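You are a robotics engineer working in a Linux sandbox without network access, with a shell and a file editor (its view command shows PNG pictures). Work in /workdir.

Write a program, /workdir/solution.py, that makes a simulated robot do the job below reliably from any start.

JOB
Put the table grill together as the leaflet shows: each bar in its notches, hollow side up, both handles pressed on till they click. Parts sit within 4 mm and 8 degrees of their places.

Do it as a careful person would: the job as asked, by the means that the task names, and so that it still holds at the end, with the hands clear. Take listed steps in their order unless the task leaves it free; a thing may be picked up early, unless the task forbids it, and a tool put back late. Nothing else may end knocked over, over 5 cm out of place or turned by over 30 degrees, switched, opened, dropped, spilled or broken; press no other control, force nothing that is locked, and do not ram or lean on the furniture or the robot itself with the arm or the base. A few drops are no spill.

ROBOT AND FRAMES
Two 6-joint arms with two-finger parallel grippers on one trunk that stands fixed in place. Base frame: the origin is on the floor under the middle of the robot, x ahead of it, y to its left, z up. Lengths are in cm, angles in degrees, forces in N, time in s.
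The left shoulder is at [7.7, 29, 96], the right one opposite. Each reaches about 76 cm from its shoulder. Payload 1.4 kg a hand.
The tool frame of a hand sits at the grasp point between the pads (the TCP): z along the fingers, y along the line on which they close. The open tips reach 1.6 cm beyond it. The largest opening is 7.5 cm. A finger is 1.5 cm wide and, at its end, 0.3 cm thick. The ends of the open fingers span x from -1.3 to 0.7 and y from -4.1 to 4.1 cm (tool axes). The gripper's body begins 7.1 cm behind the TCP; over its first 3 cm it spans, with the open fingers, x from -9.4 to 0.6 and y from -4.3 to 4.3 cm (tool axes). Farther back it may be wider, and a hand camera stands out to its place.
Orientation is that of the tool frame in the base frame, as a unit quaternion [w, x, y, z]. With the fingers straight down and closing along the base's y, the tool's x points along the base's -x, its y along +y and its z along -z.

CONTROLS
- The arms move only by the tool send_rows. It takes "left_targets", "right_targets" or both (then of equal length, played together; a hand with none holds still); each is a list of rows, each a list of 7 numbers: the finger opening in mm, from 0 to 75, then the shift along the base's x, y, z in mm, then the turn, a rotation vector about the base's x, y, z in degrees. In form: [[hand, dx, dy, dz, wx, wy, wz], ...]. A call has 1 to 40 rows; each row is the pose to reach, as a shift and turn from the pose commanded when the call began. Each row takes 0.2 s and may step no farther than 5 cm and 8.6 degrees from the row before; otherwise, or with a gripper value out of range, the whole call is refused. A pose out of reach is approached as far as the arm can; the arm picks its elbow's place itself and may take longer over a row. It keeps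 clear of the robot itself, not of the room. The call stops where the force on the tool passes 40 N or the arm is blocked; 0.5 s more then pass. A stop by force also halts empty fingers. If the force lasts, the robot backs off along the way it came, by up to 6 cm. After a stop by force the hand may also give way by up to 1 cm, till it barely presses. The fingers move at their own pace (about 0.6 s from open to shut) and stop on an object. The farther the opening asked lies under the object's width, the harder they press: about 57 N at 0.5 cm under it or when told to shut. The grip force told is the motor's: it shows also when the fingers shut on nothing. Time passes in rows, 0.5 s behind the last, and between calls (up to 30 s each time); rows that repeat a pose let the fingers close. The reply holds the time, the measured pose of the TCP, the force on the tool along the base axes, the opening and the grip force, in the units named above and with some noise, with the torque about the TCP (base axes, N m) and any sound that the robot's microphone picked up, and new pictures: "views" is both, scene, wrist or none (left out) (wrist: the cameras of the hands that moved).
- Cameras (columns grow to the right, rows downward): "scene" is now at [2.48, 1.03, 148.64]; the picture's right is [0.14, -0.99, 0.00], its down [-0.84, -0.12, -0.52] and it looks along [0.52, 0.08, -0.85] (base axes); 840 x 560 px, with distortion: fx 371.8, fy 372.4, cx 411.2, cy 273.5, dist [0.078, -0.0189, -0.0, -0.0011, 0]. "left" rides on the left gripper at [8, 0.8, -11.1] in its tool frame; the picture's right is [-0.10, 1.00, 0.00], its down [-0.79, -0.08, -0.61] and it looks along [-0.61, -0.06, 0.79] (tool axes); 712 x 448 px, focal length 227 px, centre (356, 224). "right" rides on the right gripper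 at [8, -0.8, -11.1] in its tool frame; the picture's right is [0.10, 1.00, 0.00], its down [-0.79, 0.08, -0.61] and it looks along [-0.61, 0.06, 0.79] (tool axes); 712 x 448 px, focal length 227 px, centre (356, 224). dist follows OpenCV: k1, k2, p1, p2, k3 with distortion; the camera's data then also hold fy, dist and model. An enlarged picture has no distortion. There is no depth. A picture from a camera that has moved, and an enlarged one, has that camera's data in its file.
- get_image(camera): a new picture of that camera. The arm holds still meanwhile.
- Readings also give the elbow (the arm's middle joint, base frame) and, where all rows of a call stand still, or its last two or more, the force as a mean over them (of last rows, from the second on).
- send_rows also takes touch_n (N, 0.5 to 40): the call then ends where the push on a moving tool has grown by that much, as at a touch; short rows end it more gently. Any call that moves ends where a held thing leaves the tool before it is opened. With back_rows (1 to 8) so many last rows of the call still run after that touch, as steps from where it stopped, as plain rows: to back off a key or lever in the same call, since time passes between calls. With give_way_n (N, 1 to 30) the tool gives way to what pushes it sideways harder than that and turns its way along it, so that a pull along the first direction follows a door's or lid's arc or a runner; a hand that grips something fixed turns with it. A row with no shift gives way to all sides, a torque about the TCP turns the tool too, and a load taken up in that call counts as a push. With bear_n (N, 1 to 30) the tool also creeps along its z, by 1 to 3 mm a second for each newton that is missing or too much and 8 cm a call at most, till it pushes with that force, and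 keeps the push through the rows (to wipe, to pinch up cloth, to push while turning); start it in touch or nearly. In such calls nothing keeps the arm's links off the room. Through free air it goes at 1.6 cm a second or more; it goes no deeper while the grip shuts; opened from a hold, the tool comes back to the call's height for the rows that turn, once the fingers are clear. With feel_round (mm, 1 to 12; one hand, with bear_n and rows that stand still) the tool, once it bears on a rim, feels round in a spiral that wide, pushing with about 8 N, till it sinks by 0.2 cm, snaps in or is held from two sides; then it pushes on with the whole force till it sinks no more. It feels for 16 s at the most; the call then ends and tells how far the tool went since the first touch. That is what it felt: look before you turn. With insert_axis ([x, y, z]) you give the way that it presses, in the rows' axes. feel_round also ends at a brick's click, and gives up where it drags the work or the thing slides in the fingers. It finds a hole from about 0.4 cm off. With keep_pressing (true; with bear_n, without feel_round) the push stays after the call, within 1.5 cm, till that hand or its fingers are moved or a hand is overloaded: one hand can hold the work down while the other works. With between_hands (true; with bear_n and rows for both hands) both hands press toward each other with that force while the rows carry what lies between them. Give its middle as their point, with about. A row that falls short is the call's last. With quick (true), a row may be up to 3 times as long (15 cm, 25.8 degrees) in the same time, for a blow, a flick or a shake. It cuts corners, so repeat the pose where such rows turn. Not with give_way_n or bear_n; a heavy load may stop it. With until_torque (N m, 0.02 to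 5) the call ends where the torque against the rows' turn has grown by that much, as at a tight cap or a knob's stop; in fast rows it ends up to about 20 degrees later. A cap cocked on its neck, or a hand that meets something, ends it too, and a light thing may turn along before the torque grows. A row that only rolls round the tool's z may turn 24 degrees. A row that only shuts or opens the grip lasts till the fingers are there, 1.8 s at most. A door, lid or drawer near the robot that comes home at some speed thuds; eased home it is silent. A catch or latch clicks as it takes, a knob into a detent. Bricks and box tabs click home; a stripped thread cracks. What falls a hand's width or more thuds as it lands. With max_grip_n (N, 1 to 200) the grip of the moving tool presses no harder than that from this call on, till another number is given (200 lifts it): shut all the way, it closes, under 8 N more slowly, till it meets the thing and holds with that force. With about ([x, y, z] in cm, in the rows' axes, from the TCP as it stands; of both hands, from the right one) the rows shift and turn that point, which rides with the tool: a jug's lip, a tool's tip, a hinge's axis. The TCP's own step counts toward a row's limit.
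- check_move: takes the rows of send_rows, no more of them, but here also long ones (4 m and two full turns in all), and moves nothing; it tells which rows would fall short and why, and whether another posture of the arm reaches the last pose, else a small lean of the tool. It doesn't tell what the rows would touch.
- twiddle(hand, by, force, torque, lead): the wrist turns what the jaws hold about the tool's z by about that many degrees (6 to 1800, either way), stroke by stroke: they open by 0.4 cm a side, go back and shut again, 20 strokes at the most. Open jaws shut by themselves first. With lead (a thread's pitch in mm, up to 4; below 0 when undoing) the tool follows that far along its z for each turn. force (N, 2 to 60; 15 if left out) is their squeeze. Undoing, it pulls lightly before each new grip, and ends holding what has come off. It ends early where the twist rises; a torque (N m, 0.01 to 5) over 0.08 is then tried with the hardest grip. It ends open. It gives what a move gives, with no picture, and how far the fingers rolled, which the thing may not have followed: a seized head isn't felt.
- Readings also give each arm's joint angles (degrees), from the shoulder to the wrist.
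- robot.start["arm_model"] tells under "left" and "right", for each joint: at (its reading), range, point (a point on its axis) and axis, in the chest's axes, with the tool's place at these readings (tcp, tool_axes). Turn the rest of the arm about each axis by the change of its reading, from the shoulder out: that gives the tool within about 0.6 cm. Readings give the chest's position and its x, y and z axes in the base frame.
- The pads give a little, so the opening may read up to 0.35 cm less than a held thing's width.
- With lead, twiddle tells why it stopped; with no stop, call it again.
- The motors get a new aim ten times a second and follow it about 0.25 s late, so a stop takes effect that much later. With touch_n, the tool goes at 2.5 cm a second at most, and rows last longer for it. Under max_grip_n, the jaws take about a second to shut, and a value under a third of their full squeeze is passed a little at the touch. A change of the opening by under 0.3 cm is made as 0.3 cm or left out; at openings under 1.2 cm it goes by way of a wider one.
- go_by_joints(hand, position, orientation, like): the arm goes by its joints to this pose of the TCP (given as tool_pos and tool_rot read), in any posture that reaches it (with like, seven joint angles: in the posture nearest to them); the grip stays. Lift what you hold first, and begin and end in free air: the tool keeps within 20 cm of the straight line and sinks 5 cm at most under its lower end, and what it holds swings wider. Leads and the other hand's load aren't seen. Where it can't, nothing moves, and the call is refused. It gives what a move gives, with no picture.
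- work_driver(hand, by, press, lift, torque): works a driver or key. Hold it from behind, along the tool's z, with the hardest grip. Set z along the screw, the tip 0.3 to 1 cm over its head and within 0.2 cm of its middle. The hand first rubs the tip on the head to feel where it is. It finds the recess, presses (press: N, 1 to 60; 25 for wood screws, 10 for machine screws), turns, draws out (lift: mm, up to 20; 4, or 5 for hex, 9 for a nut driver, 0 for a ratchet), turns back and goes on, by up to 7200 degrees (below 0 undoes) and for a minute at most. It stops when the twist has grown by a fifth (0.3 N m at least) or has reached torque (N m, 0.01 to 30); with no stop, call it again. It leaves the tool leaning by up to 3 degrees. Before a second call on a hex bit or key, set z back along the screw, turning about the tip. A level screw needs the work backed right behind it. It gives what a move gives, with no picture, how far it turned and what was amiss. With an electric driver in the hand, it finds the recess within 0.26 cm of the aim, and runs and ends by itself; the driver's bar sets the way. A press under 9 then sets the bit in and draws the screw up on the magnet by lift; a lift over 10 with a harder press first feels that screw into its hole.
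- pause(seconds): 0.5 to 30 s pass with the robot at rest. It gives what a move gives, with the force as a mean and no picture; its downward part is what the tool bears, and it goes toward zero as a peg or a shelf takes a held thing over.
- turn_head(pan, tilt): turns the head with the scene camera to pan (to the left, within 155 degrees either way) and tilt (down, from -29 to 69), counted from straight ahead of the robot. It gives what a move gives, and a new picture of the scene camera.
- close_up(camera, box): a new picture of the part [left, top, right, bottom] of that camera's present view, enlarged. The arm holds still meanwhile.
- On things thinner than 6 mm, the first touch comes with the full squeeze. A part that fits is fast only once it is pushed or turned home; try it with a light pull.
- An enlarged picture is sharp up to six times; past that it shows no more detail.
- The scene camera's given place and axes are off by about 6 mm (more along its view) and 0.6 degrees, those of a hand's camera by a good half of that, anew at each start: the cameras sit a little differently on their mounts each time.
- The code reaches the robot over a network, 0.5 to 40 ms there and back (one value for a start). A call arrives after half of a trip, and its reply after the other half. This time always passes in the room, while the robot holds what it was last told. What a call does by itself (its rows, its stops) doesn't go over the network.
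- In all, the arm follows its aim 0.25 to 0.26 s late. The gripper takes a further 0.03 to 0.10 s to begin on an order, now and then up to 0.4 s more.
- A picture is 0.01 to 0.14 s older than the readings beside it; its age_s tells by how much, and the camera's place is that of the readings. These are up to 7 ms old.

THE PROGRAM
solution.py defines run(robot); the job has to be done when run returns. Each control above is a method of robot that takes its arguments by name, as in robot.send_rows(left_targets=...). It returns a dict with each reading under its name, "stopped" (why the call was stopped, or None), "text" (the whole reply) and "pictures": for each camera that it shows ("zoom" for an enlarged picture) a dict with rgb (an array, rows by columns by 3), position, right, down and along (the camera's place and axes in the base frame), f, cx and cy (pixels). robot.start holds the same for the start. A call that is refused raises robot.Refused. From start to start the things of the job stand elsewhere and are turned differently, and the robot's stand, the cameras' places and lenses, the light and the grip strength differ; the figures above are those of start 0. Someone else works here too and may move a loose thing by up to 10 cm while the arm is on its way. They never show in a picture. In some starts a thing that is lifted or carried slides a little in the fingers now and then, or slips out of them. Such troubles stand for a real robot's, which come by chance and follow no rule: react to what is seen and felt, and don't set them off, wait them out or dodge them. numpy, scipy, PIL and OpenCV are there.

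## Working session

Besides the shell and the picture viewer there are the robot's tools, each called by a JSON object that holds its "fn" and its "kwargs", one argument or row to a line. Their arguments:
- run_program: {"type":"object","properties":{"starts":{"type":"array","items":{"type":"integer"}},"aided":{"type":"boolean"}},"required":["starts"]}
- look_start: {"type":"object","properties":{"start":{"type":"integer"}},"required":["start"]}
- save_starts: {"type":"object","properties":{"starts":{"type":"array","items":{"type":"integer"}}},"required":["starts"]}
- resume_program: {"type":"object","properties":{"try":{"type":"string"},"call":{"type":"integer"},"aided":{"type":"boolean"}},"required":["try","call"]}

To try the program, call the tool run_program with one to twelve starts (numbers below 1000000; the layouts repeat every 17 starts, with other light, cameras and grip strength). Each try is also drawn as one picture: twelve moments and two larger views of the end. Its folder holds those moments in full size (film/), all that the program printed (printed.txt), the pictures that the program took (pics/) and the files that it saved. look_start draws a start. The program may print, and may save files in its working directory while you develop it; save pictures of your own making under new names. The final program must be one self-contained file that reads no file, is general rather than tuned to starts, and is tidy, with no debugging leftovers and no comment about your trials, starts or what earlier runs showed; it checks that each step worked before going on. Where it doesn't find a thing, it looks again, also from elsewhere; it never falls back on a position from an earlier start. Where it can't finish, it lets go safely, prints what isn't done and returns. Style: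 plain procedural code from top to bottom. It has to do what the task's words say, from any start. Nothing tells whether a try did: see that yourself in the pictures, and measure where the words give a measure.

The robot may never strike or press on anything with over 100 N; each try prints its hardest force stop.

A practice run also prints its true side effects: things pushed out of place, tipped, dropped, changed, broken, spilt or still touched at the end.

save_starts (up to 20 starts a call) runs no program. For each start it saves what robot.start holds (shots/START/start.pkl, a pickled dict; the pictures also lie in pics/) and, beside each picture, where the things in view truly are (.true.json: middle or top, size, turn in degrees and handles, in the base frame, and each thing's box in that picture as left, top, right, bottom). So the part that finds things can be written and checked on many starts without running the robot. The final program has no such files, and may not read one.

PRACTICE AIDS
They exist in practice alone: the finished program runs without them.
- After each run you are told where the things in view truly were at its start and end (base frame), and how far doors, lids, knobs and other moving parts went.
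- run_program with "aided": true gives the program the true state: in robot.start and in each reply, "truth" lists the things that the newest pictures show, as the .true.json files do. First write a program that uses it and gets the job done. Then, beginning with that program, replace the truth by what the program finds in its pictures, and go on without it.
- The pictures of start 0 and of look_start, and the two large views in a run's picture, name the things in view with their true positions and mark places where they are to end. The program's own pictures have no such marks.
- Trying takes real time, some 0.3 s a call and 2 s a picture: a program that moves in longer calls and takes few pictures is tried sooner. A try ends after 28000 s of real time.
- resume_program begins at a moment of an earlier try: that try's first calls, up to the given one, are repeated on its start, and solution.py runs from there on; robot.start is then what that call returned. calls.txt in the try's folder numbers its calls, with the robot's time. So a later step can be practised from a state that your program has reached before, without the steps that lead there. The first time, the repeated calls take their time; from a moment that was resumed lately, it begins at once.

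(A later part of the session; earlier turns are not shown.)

View /workdir/pics/o1.png

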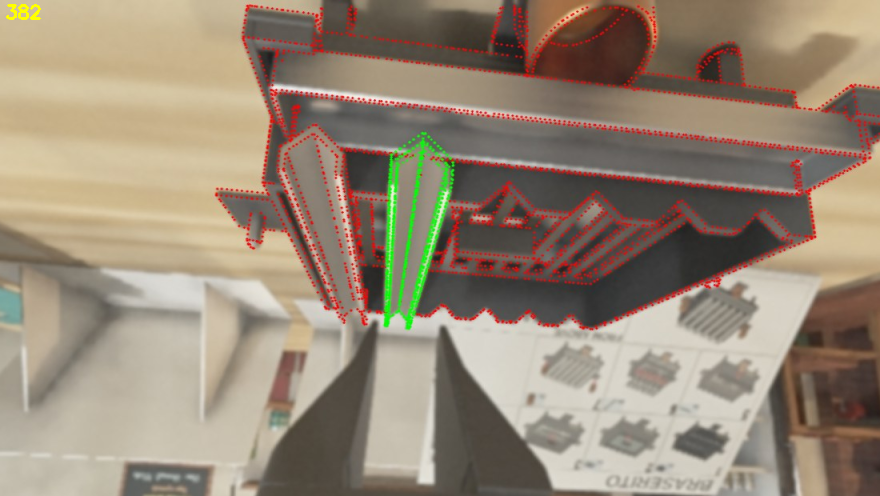

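```bash
cd /workdir && ls && wc -l src/*.py && cat mk.sh && awk 'length>120{print FILENAME": "FNR": "length}' src/*.py
```

```text
__pycache__
dev
mk.sh
pics
runs
shots
solution.py
src
src_old1
src_old2
src_old3
src_old4
src_old5
src_old6
src_old7
start0
  219 src/p1.py
  181 src/p2.py
  191 src/p3.py
  288 src/p4.py
  277 src/p5.py
  364 src/p6.py
 1520 total
#!/bin/bash
# usage: mk.sh [extra python lines]
cd /workdir; for f in src/p?.py; do cat $f; echo; echo; done | cat -s > /tmp/a.py; python - <<'P'
import glob
open('/workdir/solution.py','w').write('\n\n\n'.join(open(f).read().strip('\n') for f in sorted(glob.glob('/workdir/src/p?.py')))+'\n')
P
if [ "$1" != final ]; then cat dev/tail.py >> solution.py; echo -e "$1" >> solution.py; fi
python -m py_compile solution.py && wc -l solution.py
src/p3.py: 176: 121
```

```bash
cd /workdir && diff -r src_old7 src | head -300
```

```text
diff -r src_old7/p2.py src/p2.py
149,150c149,150
< def fit_part(view, kind, place, spread, screens=()):
<     return fit(view, [(SHAPES[kind], place)], place, spread, screens)
---
> def fit_part(view, kind, place, spread, screens, rough=True):
>     return fit(view, [(SHAPES[kind], place)], place, spread, screens, rough)
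159c159
<     """1 if the gutter's drain hole shows where it should, -1 if it doesn't, and 0 if it would be hidden."""
---
>     """From 1 if the gutter's drain hole shows where it should to -1 if it doesn't; 0 if it would be hidden."""
165c165
<     return np.sign(norm(colours[:, 1:] - colours[:, :1], axis=2).min(1).max() - .2)
---
>     return np.clip((norm(colours[:, 1:] - colours[:, :1], axis=2).min(1).max() - .14) / .05, -1, 1)
diff -r src_old7/p3.py src/p3.py
161a162
>     fits.append((fit_part(view, kind, starts[0], ON_TABLE, screens, rough=False)[0], .9))
172c173,178
<                 place = best_lie(view, kind, guess, screens)
---
>                 places = [best_lie(view, kind, guess, screens)]
>             else:  # a wide search can end on the gap between two parts, so the narrow one is a second choice
>                 starts = [moved(guess, (0, 0, 0, 0, 0, turn)) for turn in ((0, 180) if kind == 'handle' else (0,))]
>                 places = [max((fit_part(view, kind, start, ON_TABLE, screens, rough) for start in starts), key=second)[0]
>                           for rough in (True, False)]
>             for place, cost in zip(places, (0, .15)):
174,179c180,182
<             else:
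<                 place, score = max((fit_part(view, kind, moved(guess, (0, 0, 0, 0, 0, turn)), ON_TABLE, screens)
<                                     for turn in ((0, 180) if kind == 'handle' else (0,))), key=second)
<             colour = (contrast_mask(covered(view, kind, place), 6) * colours).sum()
<             if score > .52 and score + colour > 1.13 or fallen and score > .65 and colour > .15:
<                 candidates.append((score + colour, kind, place))
---
>                 colour = (contrast_mask(covered(view, kind, place), 6) * colours).sum()
>                 if score > .52 and score + colour > 1.13 or fallen and score > .65 and colour > .15:
>                     candidates.append((score + colour - cost, kind, place))
diff -r src_old7/p5.py src/p5.py
14a15
> NO_POINTS = np.zeros((0, 3))
158c159
< def stopovers(world, thing, keep_clear):
---
> def stopovers(world, thing, keep_clear=NO_POINTS):
170c171
< def plan_move(world, thing, goal, keep_clear=np.zeros((0, 3))):
---
> def plan_move(world, thing, goal, keep_clear=NO_POINTS):
202a204,215
> 
> 
> def spot_for_load(world, arm):
>     """The easiest place to lay the held part down again, just as the hand holds it."""
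>     thing, points = arm['load'], solid_points(world, arm['load'])
>     thing['pose'] = arm['origin']
>     spots = [(spot @ twin, tight) for spot, tight in stopovers(world, thing) for twin in twins(thing['kind'], spot)]
>     spots, costs = map(np.array, zip((arm['origin'], 2), *spots))
>     tools = spots @ inv(arm['hold'])
>     costs = costs + np.where(tools[:, 2, 2] < -.25, reach_cost(arm, tools, 3), np.inf)
>     return spots[min([0, *np.argsort(costs)[:300]],
>                      key=lambda index: costs[index] + room_cost(tools[index], arm['grasp']['release'], points))]
diff -r src_old7/p6.py src/p6.py
75c75
<     fits = [(fit(view, [(SHAPES[kind], place)], place, spread, screens, rough), cost) for spread, rough, cost in tries]
---
>     fits = [(fit_part(view, kind, place, spread, screens, rough), cost) for spread, rough, cost in tries]
91c91
<     if not is_there(view, thing['kind'], place, screens):
---
>     if norm((place - thing['pose'])[:2, 3]) > 1 or not is_there(view, thing['kind'], place, screens):
109c109,110
<         if score > .5:
---
>         rise = true_pose(arm)[2, :3] @ (change @ hold @ inv(arm['first_hold']))[:3, 3]
>         if score > .5 and rise < .2:  # nothing slides upwards, so that would be a false match
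125,126c126,127
<     if arm['load'] and misfit(arm, on_arc(arm, gate, height)) > 14:
<         raise Trouble('the %s cannot be lined up with its place' % arm['load']['kind'])
---
>     if misfit(arm, on_arc(arm, gate, height)) > 14:
>         raise Trouble('the %s hand cannot be lined up' % arm['name'])
144,145c145,146
<     arm.update(load=thing, grasp=option, hold=moved(np.eye(4), offset) @ inv(option['pose']),
<                origin=thing['pose'], clicked=False)
---
>     hold = moved(np.eye(4), offset) @ inv(option['pose'])
>     arm.update(load=thing, grasp=option, hold=hold, first_hold=hold, origin=thing['pose'], clicked=False)
204c205
<     return carried(arm)[2, 3] - goal[2, 3] < {'handle': 1.2, 'grate': .8}.get(kind, .5)
---
>     return carried(arm)[2, 3] - goal[2, 3] < {'handle': 1.2, 'grate': .8, 'cup': .5}.get(kind, .68)
252c253
<     """Lays back what a hand still holds, and takes both arms out of the way."""
---
>     """Lays down what a hand still holds, and takes both arms out of the way."""
255c256
<             lay_down(robot, world, arm, arm['origin'])
---
>             lay_down(robot, world, arm, spot_for_load(world, arm))
262c263
<     found = fit(view, [(SHAPES[kind], place)], place, (.2, .2, .06, .3, .3, 1), screens, rough=False)[0]
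---
>     found = fit_part(view, kind, place, (.2, .2, .06, .3, .3, 1), screens, rough=False)[0]
295c296
<     return match(view, SHAPES[kind], thing['pose'], screens) > .42
---
>     return likeness(view, kind, thing['pose'], screens) > (.42 if kind in ROUND else .5)
348c349
<              'obstacles': np.zeros((0, 3))}
---
>              'obstacles': NO_POINTS}
```

```bash
cd /workdir && cat src/p1.py src/p2.py
```

```text
"""Assembles the table grill: ash pan, coal grate, grease cup, gutter, six bars, two handles.

The head camera finds the parts. The hand cameras match edge models of them to
guide each grasp and each placing. Lengths are in cm, angles in degrees, and a
pose is a 4 x 4 matrix in the base frame.
"""
import functools
import itertools
import operator

import cv2
import numpy as np
from numpy.linalg import inv, norm
from scipy.spatial import ConvexHull
from scipy.spatial.transform import Rotation

TABLE = 74.0
RANDOM = np.random.default_rng(0)
first, second = operator.itemgetter(0), operator.itemgetter(1)


class Trouble(Exception):
    """A step did not go as planned."""


# ---------------------------------------------------------------- poses

def pose(place=(0, 0, 0), turn=(0, 0, 0)):
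    matrix = np.eye(4)
    matrix[:3, :3] = Rotation.from_rotvec(np.radians(turn)).as_matrix()
    matrix[:3, 3] = place
    return matrix


def flat(x, y, z, yaw=0.0):
    return pose((x, y, z), (0, 0, yaw))


def yaw_of(matrix):
    return np.degrees(np.arctan2(matrix[1, 0], matrix[0, 0]))


def moved(matrix, step):
    """The pose shifted by step[:3] and turned about its own origin by step[3:]."""
    result = pose(turn=step[3:] if len(step) > 3 else (0, 0, 0)) @ matrix
    result[:3, 3] = matrix[:3, 3] + step[:3]
    return result


def step_between(start, end):
    turn = Rotation.from_matrix(end[:3, :3] @ start[:3, :3].T).as_rotvec()
    return np.r_[end[:3, 3] - start[:3, 3], np.degrees(turn)]


def apply(matrix, points):
    return points @ matrix[:3, :3].T + matrix[:3, 3]


# ---------------------------------------------------------------- shapes, as lists of convex solids

def box(xs, ys, zs):
    return np.array(list(itertools.product(xs, ys, zs)), float)


def prism(xs, outline):
    return np.array([(x, y, z) for x in xs for y, z in outline], float)


def rod(x, y, profile, sides=24):
    angles = np.arange(sides) * 2 * np.pi / sides
    return np.array([(x + r * np.cos(a), y + r * np.sin(a), z) for r, z in profile for a in angles])


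def ring(x, y, radii, zs, sides=24, arc=(0, 360)):
    """Pieces of a round wall; each overlaps the next, so that the outside counts as smooth."""
    angles = np.radians(arc[0] + np.arange(sides + 2) * (arc[1] - arc[0]) / sides)
    return [np.array([(x + r * np.cos(a), y + r * np.sin(a), z)
                      for r, count in zip(radii, (2, 3)) for z in zs for a in angles[i:i + count]])
            for i in range(sides)]


def tray(half_x, half_y, height, wall, corner):
    x, y = half_x - corner, half_y - corner
    solids = [box((-x, x), (-half_y, half_y), (0, .2)), box((-half_x, half_x), (-y, y), (0, .2))]
    for k in (1, -1):
        solids += [box((k * (half_x - wall), k * half_x), (-y, y), (0, height)),
                   box((-x, x), (k * (half_y - wall), k * half_y), (0, height))]
    for i, (cx, cy) in enumerate([(x, y), (-x, y), (-x, -y), (x, -y)]):
        solids += ring(cx, cy, (corner - wall, corner), (0, height), 4, (90 * i, 90 * i + 90))
    return solids


NOTCHES = (np.arange(6) - 2.5) * 3.6
RIM = 10.5


def grill_shape():
    """The origin is on the table under the middle of the body; the cup holder points to -x."""
    solids = [box((-7.9, 7.9), (-11.2, 11.2), (3.5, 3.9)), box((-12.8, -7.9), (-2.6, 2.6), (2.6, 3.0)),
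              box((-7.95, -7.8), (3.4, 9.03), (4.5, 5.9))] + ring(-10.3, 0, (2.2, 2.38), (3.0, 3.7))
    for k in (1, -1):
        wall = (k * 7.52, k * 7.9)
        solids += [box((-7.9, 7.9), (k * 10.82, k * 11.2), (3.5, RIM)),
                   box(wall, (-11.2, 11.2), (3.5, 9.42)),
                   box((-7.52, 7.52), (k * 9.0, k * 10.82), (3.9, 6.3)),
                   box((k * 6.05, k * 7.4), (-4.9, 4.9), (3.9, 4.7)),
                   box((-1.7, 1.7), (k * 11.2, k * 16), (7.0, 7.4)),
                   rod(0, k * 14.33, [(.4, 7.4), (.4, 9.2), (.25, 9.4)], 16),
                   box((-11.1, -7.9), (k * 9.02, k * 11.1), (6.8, 7.12)),
                   box((-11.1, -10.83), (k * 9.02, k * 11.1), (6.8, 7.94)),
                   box((-11.1, -7.9), (k * 10.78, k * 11.1), (6.8, 7.94))]
        solids += [prism(wall, [(y, 9.42), (y + 1.08, RIM), (y + 2.52, RIM), (y + 3.6, 9.42)])
                   for y in NOTCHES[:-1]]
        for j in (1, -1):
            solids += [prism(wall, [(j * 9, 9.42), (j * 10.08, RIM), (j * 11.2, RIM), (j * 11.2, 9.42)]),
                       rod(j * 6.2, k * 9.5, [(.8, 0), (.8, .4)], 16),
                       box((j * 5.6, j * 6.8), (k * 8.9, k * 10.1), (.4, 3.5))]
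    return solids


def grate_shape():
    return ([box((k * 6.1, k * 7.1), (-10.4, 10.4), (0, .33)) for k in (1, -1)]
            + [box((-6.1, 6.1), (y - .4, y + .4), (0, .33)) for y in range(-10, 11, 2)]
            + [box((-.41, .41), (-2.38, 2.38), (.33, 2.3))])


def bar_shape():
    solids = []
    for k in (1, -1):
        solids += [prism((-9.5, 9.5), [(k * .82, 2.12), (k * 1.025, 2.12), (k * 1.025, 1.31), (k * .82, 1.45)]),
                   prism((-9.5, 9.5), [(k * 1.025, 1.31), (k * .82, 1.45), (0, .7), (0, .34)])]
        solids += [prism((j * 6.95, j * 7.26), [(0, 0), (k * 1.025, 0), (k * 1.025, 1.31), (0, .34)]) for j in (1, -1)]
    return solids


def finger_shapes(opening):
    """Both fingers in the tool frame."""
    tip = [(x, y, z) for x, z in ((.62, 1.42), (-.67, 1.59), (-1.15, .6)) for y in (0, .2)]
    middle = box((.62, -3.07), (0, .84), (-1.7,))
    root = box((.62, -5.6), (0, 2.48), (-5.4,))
    return [(solid + (0, opening / 2 + .06, 0)) * (1, k, 1)
            for k in (1, -1) for solid in (np.vstack([tip, middle]), np.vstack([middle, root]))]


def depth(shape, points):
    """How far each point lies outside the shape; negative inside."""
    planes = shape['planes']
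    return np.maximum.reduceat(points @ planes[:, :3].T + planes[:, 3], shape['starts'], 1).min(1)


def make_shape(solids, spacing=.5):
    """Bounding planes of the solids, and short pieces of those edges that show from outside."""
    planes, starts, rows = [], [], []
    for corners in solids:
        hull = ConvexHull(corners)
        faces = hull.equations
        starts.append(len(planes))
        planes += list(faces[np.unique(faces.round(4), axis=0, return_index=True)[1]])
        for face, (triangle, neighbours) in enumerate(zip(hull.simplices, hull.neighbors)):
            for k, other in enumerate(neighbours):
                if other > face and faces[face, :3] @ faces[other, :3] < .9999:
                    a, b = corners[np.delete(triangle, k)]
                    count = max(1, round(norm(b - a) / spacing))
                    rows += [np.r_[a + (b - a) * (i + .5) / count, (b - a) / count, faces[face, :3], faces[other, :3]]
                             for i in range(count)]
    rows = np.array(sorted(rows, key=lambda row: -row[6:9] @ row[9:]))
    rows = rows[np.unique(rows[:, :3].round(2), axis=0, return_index=True)[1]]
    shape = {'solids': solids, 'corners': np.vstack(solids), 'planes': np.array(planes), 'starts': np.array(starts)}
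    points, along, normal, normal2 = np.split(rows, 4, axis=1)
    across = np.cross(along, normal) / norm(along, axis=1)[:, None]
    filled = sum(depth(shape, points + .03 * (np.cos(a) * normal + np.sin(a) * across)) < 1e-6
                 for a in (np.arange(24) + .5) * np.pi / 12)
    smooth = (normal * normal2).sum(1) > .9
    keep = np.where(smooth, filled <= 12, (abs(filled - 12) > 1) & (filled < 24))
    shape.update(points=points[keep], along=along[keep], normal=normal[keep], normal2=normal2[keep],
                 smooth=smooth[keep], radius=norm(points, axis=1).max(),
                 middle=np.array([0, 0, points[:, 2].min() + points[:, 2].max()]) / 2)
    return shape


# A handle has its origin at its middle and its bore towards -z; all others at their underside.
SHAPES = {
    'grill': make_shape(grill_shape()),
    'pan': make_shape(tray(5.75, 8.7, 1.8, .14, .65) + [box((-.27, .27), (-2.5, 2.5), (.2, 2.15))]),
    'grate': make_shape(grate_shape()),
    'cup': make_shape(ring(0, 0, (1.8, 1.97), (.5, 3.5)) + [rod(0, 0, [(1.83, 0), (1.97, .5), (1.97, .52)])], .3),
    'gutter': make_shape(tray(10.5, 1.2, 1.6, .11, .3), .4),
    'bar': make_shape(bar_shape(), .4),
    'handle': make_shape([rod(0, 0, [(1.4, -2.3), (1.4, -.2)]), rod(0, 0, [(.5, -2.35), (.5, -2.2)], 12),
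                          rod(0, 0, [(1.4, -.2), (1.49, 1.3), (1.3, 2.02), (.01, 2.3)])], .25),
}
COUNTS = {'grill': 1, 'pan': 1, 'grate': 1, 'cup': 1, 'gutter': 1, 'bar': 6, 'handle': 2}
WEIGHTS = {'pan': 2.1, 'grate': 5.0, 'cup': .4, 'gutter': .5, 'bar': 1.2, 'handle': .2}  # in N
ROUND, LONG, FLAT = ('cup', 'handle'), ('gutter', 'bar'), ('pan', 'grate')

# How a part can lie on the table, as its roll about x; the usual lie comes first.
ROLLS = {'grill': (0,), 'pan': (0,), 'grate': (0,), 'cup': (0, 90, -90, 180), 'gutter': (0, 90, -90, 180),
         'bar': (0, 90, -90, 180), 'handle': (88.5, -88.5, 0)}


def ends_of(kind):
    """The shape of a long part with only the edges at its two ends."""
    shape = SHAPES[kind]
    keep = abs(shape['points']).max(1) > shape['points'].max() - .15
    return {**shape, **{key: shape[key][keep] for key in ('points', 'along', 'normal', 'normal2', 'smooth')}}


@functools.lru_cache
def rolled(kind, roll):
    """The pose of a rolled part with its middle over the origin and its lowest point at that level."""
    turn, shape = pose(turn=(roll, 0, 0)), SHAPES[kind]
    return moved(turn, (0, -apply(turn, shape['middle'])[1], -apply(turn, shape['corners'])[:, 2].min()))


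def resting(kind, x, y, yaw, roll=None):
    """The pose of a part that lies on the table."""
    return flat(x, y, TABLE, yaw) @ rolled(kind, ROLLS[kind][0] if roll is None else roll)


# ---------------------------------------------------------------- matching edge models to pictures

def make_view(picture):
    """The camera's data, the log picture and maps of edge strength for eight directions."""
    camera = pose(picture['position'])
    axes = np.column_stack([picture['right'], picture['down'], picture['along']])
    camera[:3, :3] = Rotation.from_matrix(axes).as_matrix()
    image = cv2.GaussianBlur(np.log(np.float32(picture['rgb']) + 20), (0, 0), .8)
    noise = 3 * np.median(norm(image[::3, 1:] - image[::3, :-1], axis=2))
    return {'pose': camera, 'image': image, 'noise': noise, 'f': picture['f'],
            'centre': np.array([picture['cx'], picture['cy']]) - .5,
            'size': np.array(image.shape[1::-1]), 'edges': {}}


def edge_maps(view, blur):
    if not view['edges']:
        dx, dy = (cv2.Sobel(view['image'], -1, k, 1 - k) / 8 for k in (1, 0))
        xx, yy, xy = (dx * dx).sum(2), (dy * dy).sum(2), (dx * dy).sum(2)
        angle = np.arctan2(2 * xy, xx - yy)
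        strength = (xx + yy) / (xx + yy + view['noise'] ** 2 + .03 ** 2)
        view['edges'][0] = [strength * np.exp(4 * np.cos(angle - np.float32(k * np.pi / 4)) - 4)
                            for k in range(8)]
    if blur not in view['edges']:
        view['edges'][blur] = np.sqrt([cv2.GaussianBlur(m, (0, 0), blur) for m in view['edges'][0]])
    return view['edges'][blur]


def project(view, points):
    local = apply(inv(view['pose']), points)
    return view['centre'] + view['f'] * local[..., :2] / np.maximum(local[..., 2:], .5)


def hidden(shape, place, eye, points):
    """Which points the shape at this place hides from the eye."""
    eye, points = apply(inv(place), eye), apply(inv(place), points)
    rays = points - eye
    nearest = np.clip(-(rays @ eye) / (rays * rays).sum(1), 0, 1)
    near = norm(eye + nearest[:, None] * rays, axis=1) < shape['radius']
    planes = shape['planes']
    slope = rays[near] @ planes[:, :3].T
    with np.errstate(all='ignore'):
        crossing = -(planes[:, :3] @ eye + planes[:, 3] + .03) / slope
    enter = np.maximum.reduceat(np.where(slope < 0, crossing, -np.inf), shape['starts'], 1)
    leave = np.minimum.reduceat(np.where(slope > 0, crossing, np.inf), shape['starts'], 1)
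    near[near] = (np.maximum(enter, 0) < np.minimum(leave, 1)).any(1)
    return near


def visible_edges(view, bodies, screens=(), outline_only=False):
    """Points, three pixels apart, and directions of the edges seen on bodies, given as (shape, pose)."""
    eye, found = view['pose'][:3, 3], []
    for shape, place in bodies:
        sight = apply(inv(place), eye) - shape['points']
        outline = ((sight * shape['normal']).sum(1) > 0) != ((sight * shape['normal2']).sum(1) > 0)
        keep = outline if outline_only else outline | ~shape['smooth']
        found.append(np.hstack([apply(place, shape['points'][keep]), shape['along'][keep] @ place[:3, :3].T]))
    edges = np.vstack(found)
    edges = edges[(edges[:, :3] - eye) @ view['pose'][:3, 2] > 2]
    ends = np.r_[0, np.cumsum(norm(project(view, edges[:, :3] + edges[:, 3:] / 2)
                                   - project(view, edges[:, :3] - edges[:, 3:] / 2), axis=1))]
    piece, part = np.divmod(np.interp(np.arange(0, ends[-1], 3), ends, np.arange(len(ends))), 1)
    edges = edges[piece.astype(int)]
    edges[:, :3] += (part[:, None] - .5) * edges[:, 3:]
    pixels = project(view, edges[:, :3])
    edges = edges[((pixels > 3) & (pixels < view['size'] - 4)).all(1)]
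    for shape, place in [*screens, *bodies]:
        edges = edges[~hidden(shape, place, eye, edges[:, :3])]
    return edges


def linearise(view, edges, frame):
    """Pixels and normals of edges given in a frame, and how the pixels follow a step of that frame."""
    points = apply(frame, edges[:, :3])
    pixels = project(view, points)
    tangent = project(view, points + .01 * edges[:, 3:] @ frame[:3, :3].T) - pixels
    normal = tangent[:, ::-1] * (1, -1) / (norm(tangent, axis=1)[:, None] + 1e-9)
    shift = np.stack([project(view, points + .01 * axis) - pixels for axis in np.eye(3)], 2) / .01
    spin = np.radians(np.cross((points - frame[:3, 3])[:, None], shift))
    return pixels, normal, np.concatenate([shift, spin], 2)


def edge_peaks(view, pixels, normal, reach):
    """Offsets and weights of the picture's edges along each normal."""
    offsets = np.arange(-reach - 1, reach + 1.01, .5)
    line = pixels[:, None] + offsets[:, None] * normal[:, None]
    profile = 0
    for side in (-1.5, 0, 1.5):
        at = np.float32(line + side * normal[:, None, ::-1] * (1, -1))
        profile += cv2.remap(view['image'], at, None, cv2.INTER_CUBIC, borderMode=cv2.BORDER_REPLICATE) / 3
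    slope = norm(profile[:, 2:] - profile[:, :-2], axis=2)
    before, middle, after = slope[:, :-2], slope[:, 1:-1], slope[:, 2:]
    peak = (middle > before) & (middle >= after) & (middle > view['noise'])
    offsets = offsets[2:-2] + .25 * (before - after) / np.minimum(before - 2 * middle + after, -1e-9)
    return np.where(peak, offsets, 0), np.where(peak, middle ** 2 / (middle ** 2 + .01), 0)


def search(view, edges, frame, spread):
    """A rough match by a narrowing random search; spread holds the likely error of each coordinate."""
    edges = edges[RANDOM.permutation(len(edges))[:250]]
    pixels, normal, slopes = linearise(view, edges, frame)
    direction = np.round(np.arctan2(normal[:, 1], normal[:, 0]) * 8 / np.pi).astype(int) % 8
    slopes = np.float32(slopes * spread).transpose(1, 2, 0)
    scale = np.sqrt((slopes ** 2).mean((0, 2)))
    tries = RANDOM.normal(size=(2500, 6)).astype(np.float32)
    for blur in (6, 6, 3, 3, 1.5, 1.5):
        u, v = (np.clip(pixels[:, k] + tries @ slopes[k] + .5, 0, view['size'][k] - 1).astype(int) for k in (0, 1))
        score = edge_maps(view, blur)[direction, v, u].mean(1) - .002 * (tries ** 2).sum(1)
        best = tries[np.argsort(-score)[:60]]
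        jitter = RANDOM.normal(size=(900, 6)) * np.minimum(.7 * blur / (scale + 1e-9), .5)
        tries = np.float32(np.vstack([best, np.repeat(best, 15, 0) + jitter]))
    return moved(frame, best[0] * spread)


def refine(view, edges, frame, prior, spread, widths):
    """Gauss-Newton match with soft choice among edges; gives the frame and the share that matched."""
    for width in widths:
        pixels, normal, slopes = linearise(view, edges, frame)
        slopes = (slopes * normal[:, :, None]).sum(1) * spread
        offsets, strengths = edge_peaks(view, pixels, normal, int(3 * width + 1))
        start, step = step_between(prior, frame) / spread, np.zeros(6)
        for _ in range(4):
            weights = strengths * np.exp(-.5 * ((offsets - (slopes @ step)[:, None]) / width) ** 2)
            total = weights.sum(1)
            wanted = (weights * offsets).sum(1) / (total + 1e-9)
            weighted = slopes.T * total / (total + .15)
            step = np.linalg.solve(weighted @ slopes + 2 * np.eye(6), weighted @ wanted - 2 * start)
        frame = moved(frame, step * spread)
    return frame, np.mean(total / (total + .15))


def fit(view, bodies, frame, spread, screens=(), rough=True, outline_only=False):
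    """Moves the bodies as one, with the frame, to where the picture shows them.

    Gives the frame's new pose and the share of the edges that matched."""
    spread, prior, score = np.array(spread, float) + 1e-4, frame, 0.0
    for stage in range(0 if rough else 1, 3):
        change = frame @ inv(prior)
        edges = visible_edges(view, [(shape, change @ place) for shape, place in bodies], screens, outline_only)
        if len(edges) < 20:
            return prior, 0.0
        edges = np.hstack([apply(inv(frame), edges[:, :3]), edges[:, 3:] @ frame[:3, :3]])
        if stage == 0:
            frame = search(view, edges, frame, spread)
        else:
            frame, score = refine(view, edges, frame, prior, spread, (2.5, 1.8) if stage == 1 else (1.2, .9, .8))
    return frame, score


def fit_part(view, kind, place, spread, screens, rough=True):
    return fit(view, [(SHAPES[kind], place)], place, spread, screens, rough)


def match(view, shape, place, screens):
    """The share of a shape's edges that the picture shows right at this place."""
    return fit(view, [(shape, place)], place, np.zeros(6), screens, rough=False)[1]


def drain_hole(view, place, screens):
    """From 1 if the gutter's drain hole shows where it should to -1 if it doesn't; 0 if it would be hidden."""
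    eye, mouths = view['pose'][:3, 3], apply(place, box((0,), (0,), (-.05, .25)))
    if any(hidden(shape, other, eye, mouths).all() for shape, other in [(SHAPES['gutter'], place), *screens]):
        return 0
    spots = box(np.linspace(-.2, .2, 9), (0,), (.1,))[:, None] + box((0, .55, -.55), (0,), (0,))
    colours = cv2.remap(view['image'], np.float32(project(view, apply(place, spots))), None, cv2.INTER_LINEAR)
    return np.clip((norm(colours[:, 1:] - colours[:, :1], axis=2).min(1).max() - .14) / .05, -1, 1)


def likeness(view, kind, place, screens):
    """How well the picture shows the part at this place; a long one's ends count for half."""
    shapes = [SHAPES[kind]]
    if kind in LONG and len(visible_edges(view, [(ends_of(kind), place)], screens)) >= 20:
        shapes.append(ends_of(kind))
    return np.mean([match(view, shape, place, screens) for shape in shapes])


def evidence(view, kind, place, screens):
    """How much of the picture's detail speaks for the part at this place."""
    share = likeness(view, kind, place, screens) + (.12 * drain_hole(view, place, screens) if kind == 'gutter' else 0)
    return (share - .5) * len(visible_edges(view, [(SHAPES[kind], place)], screens))
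```

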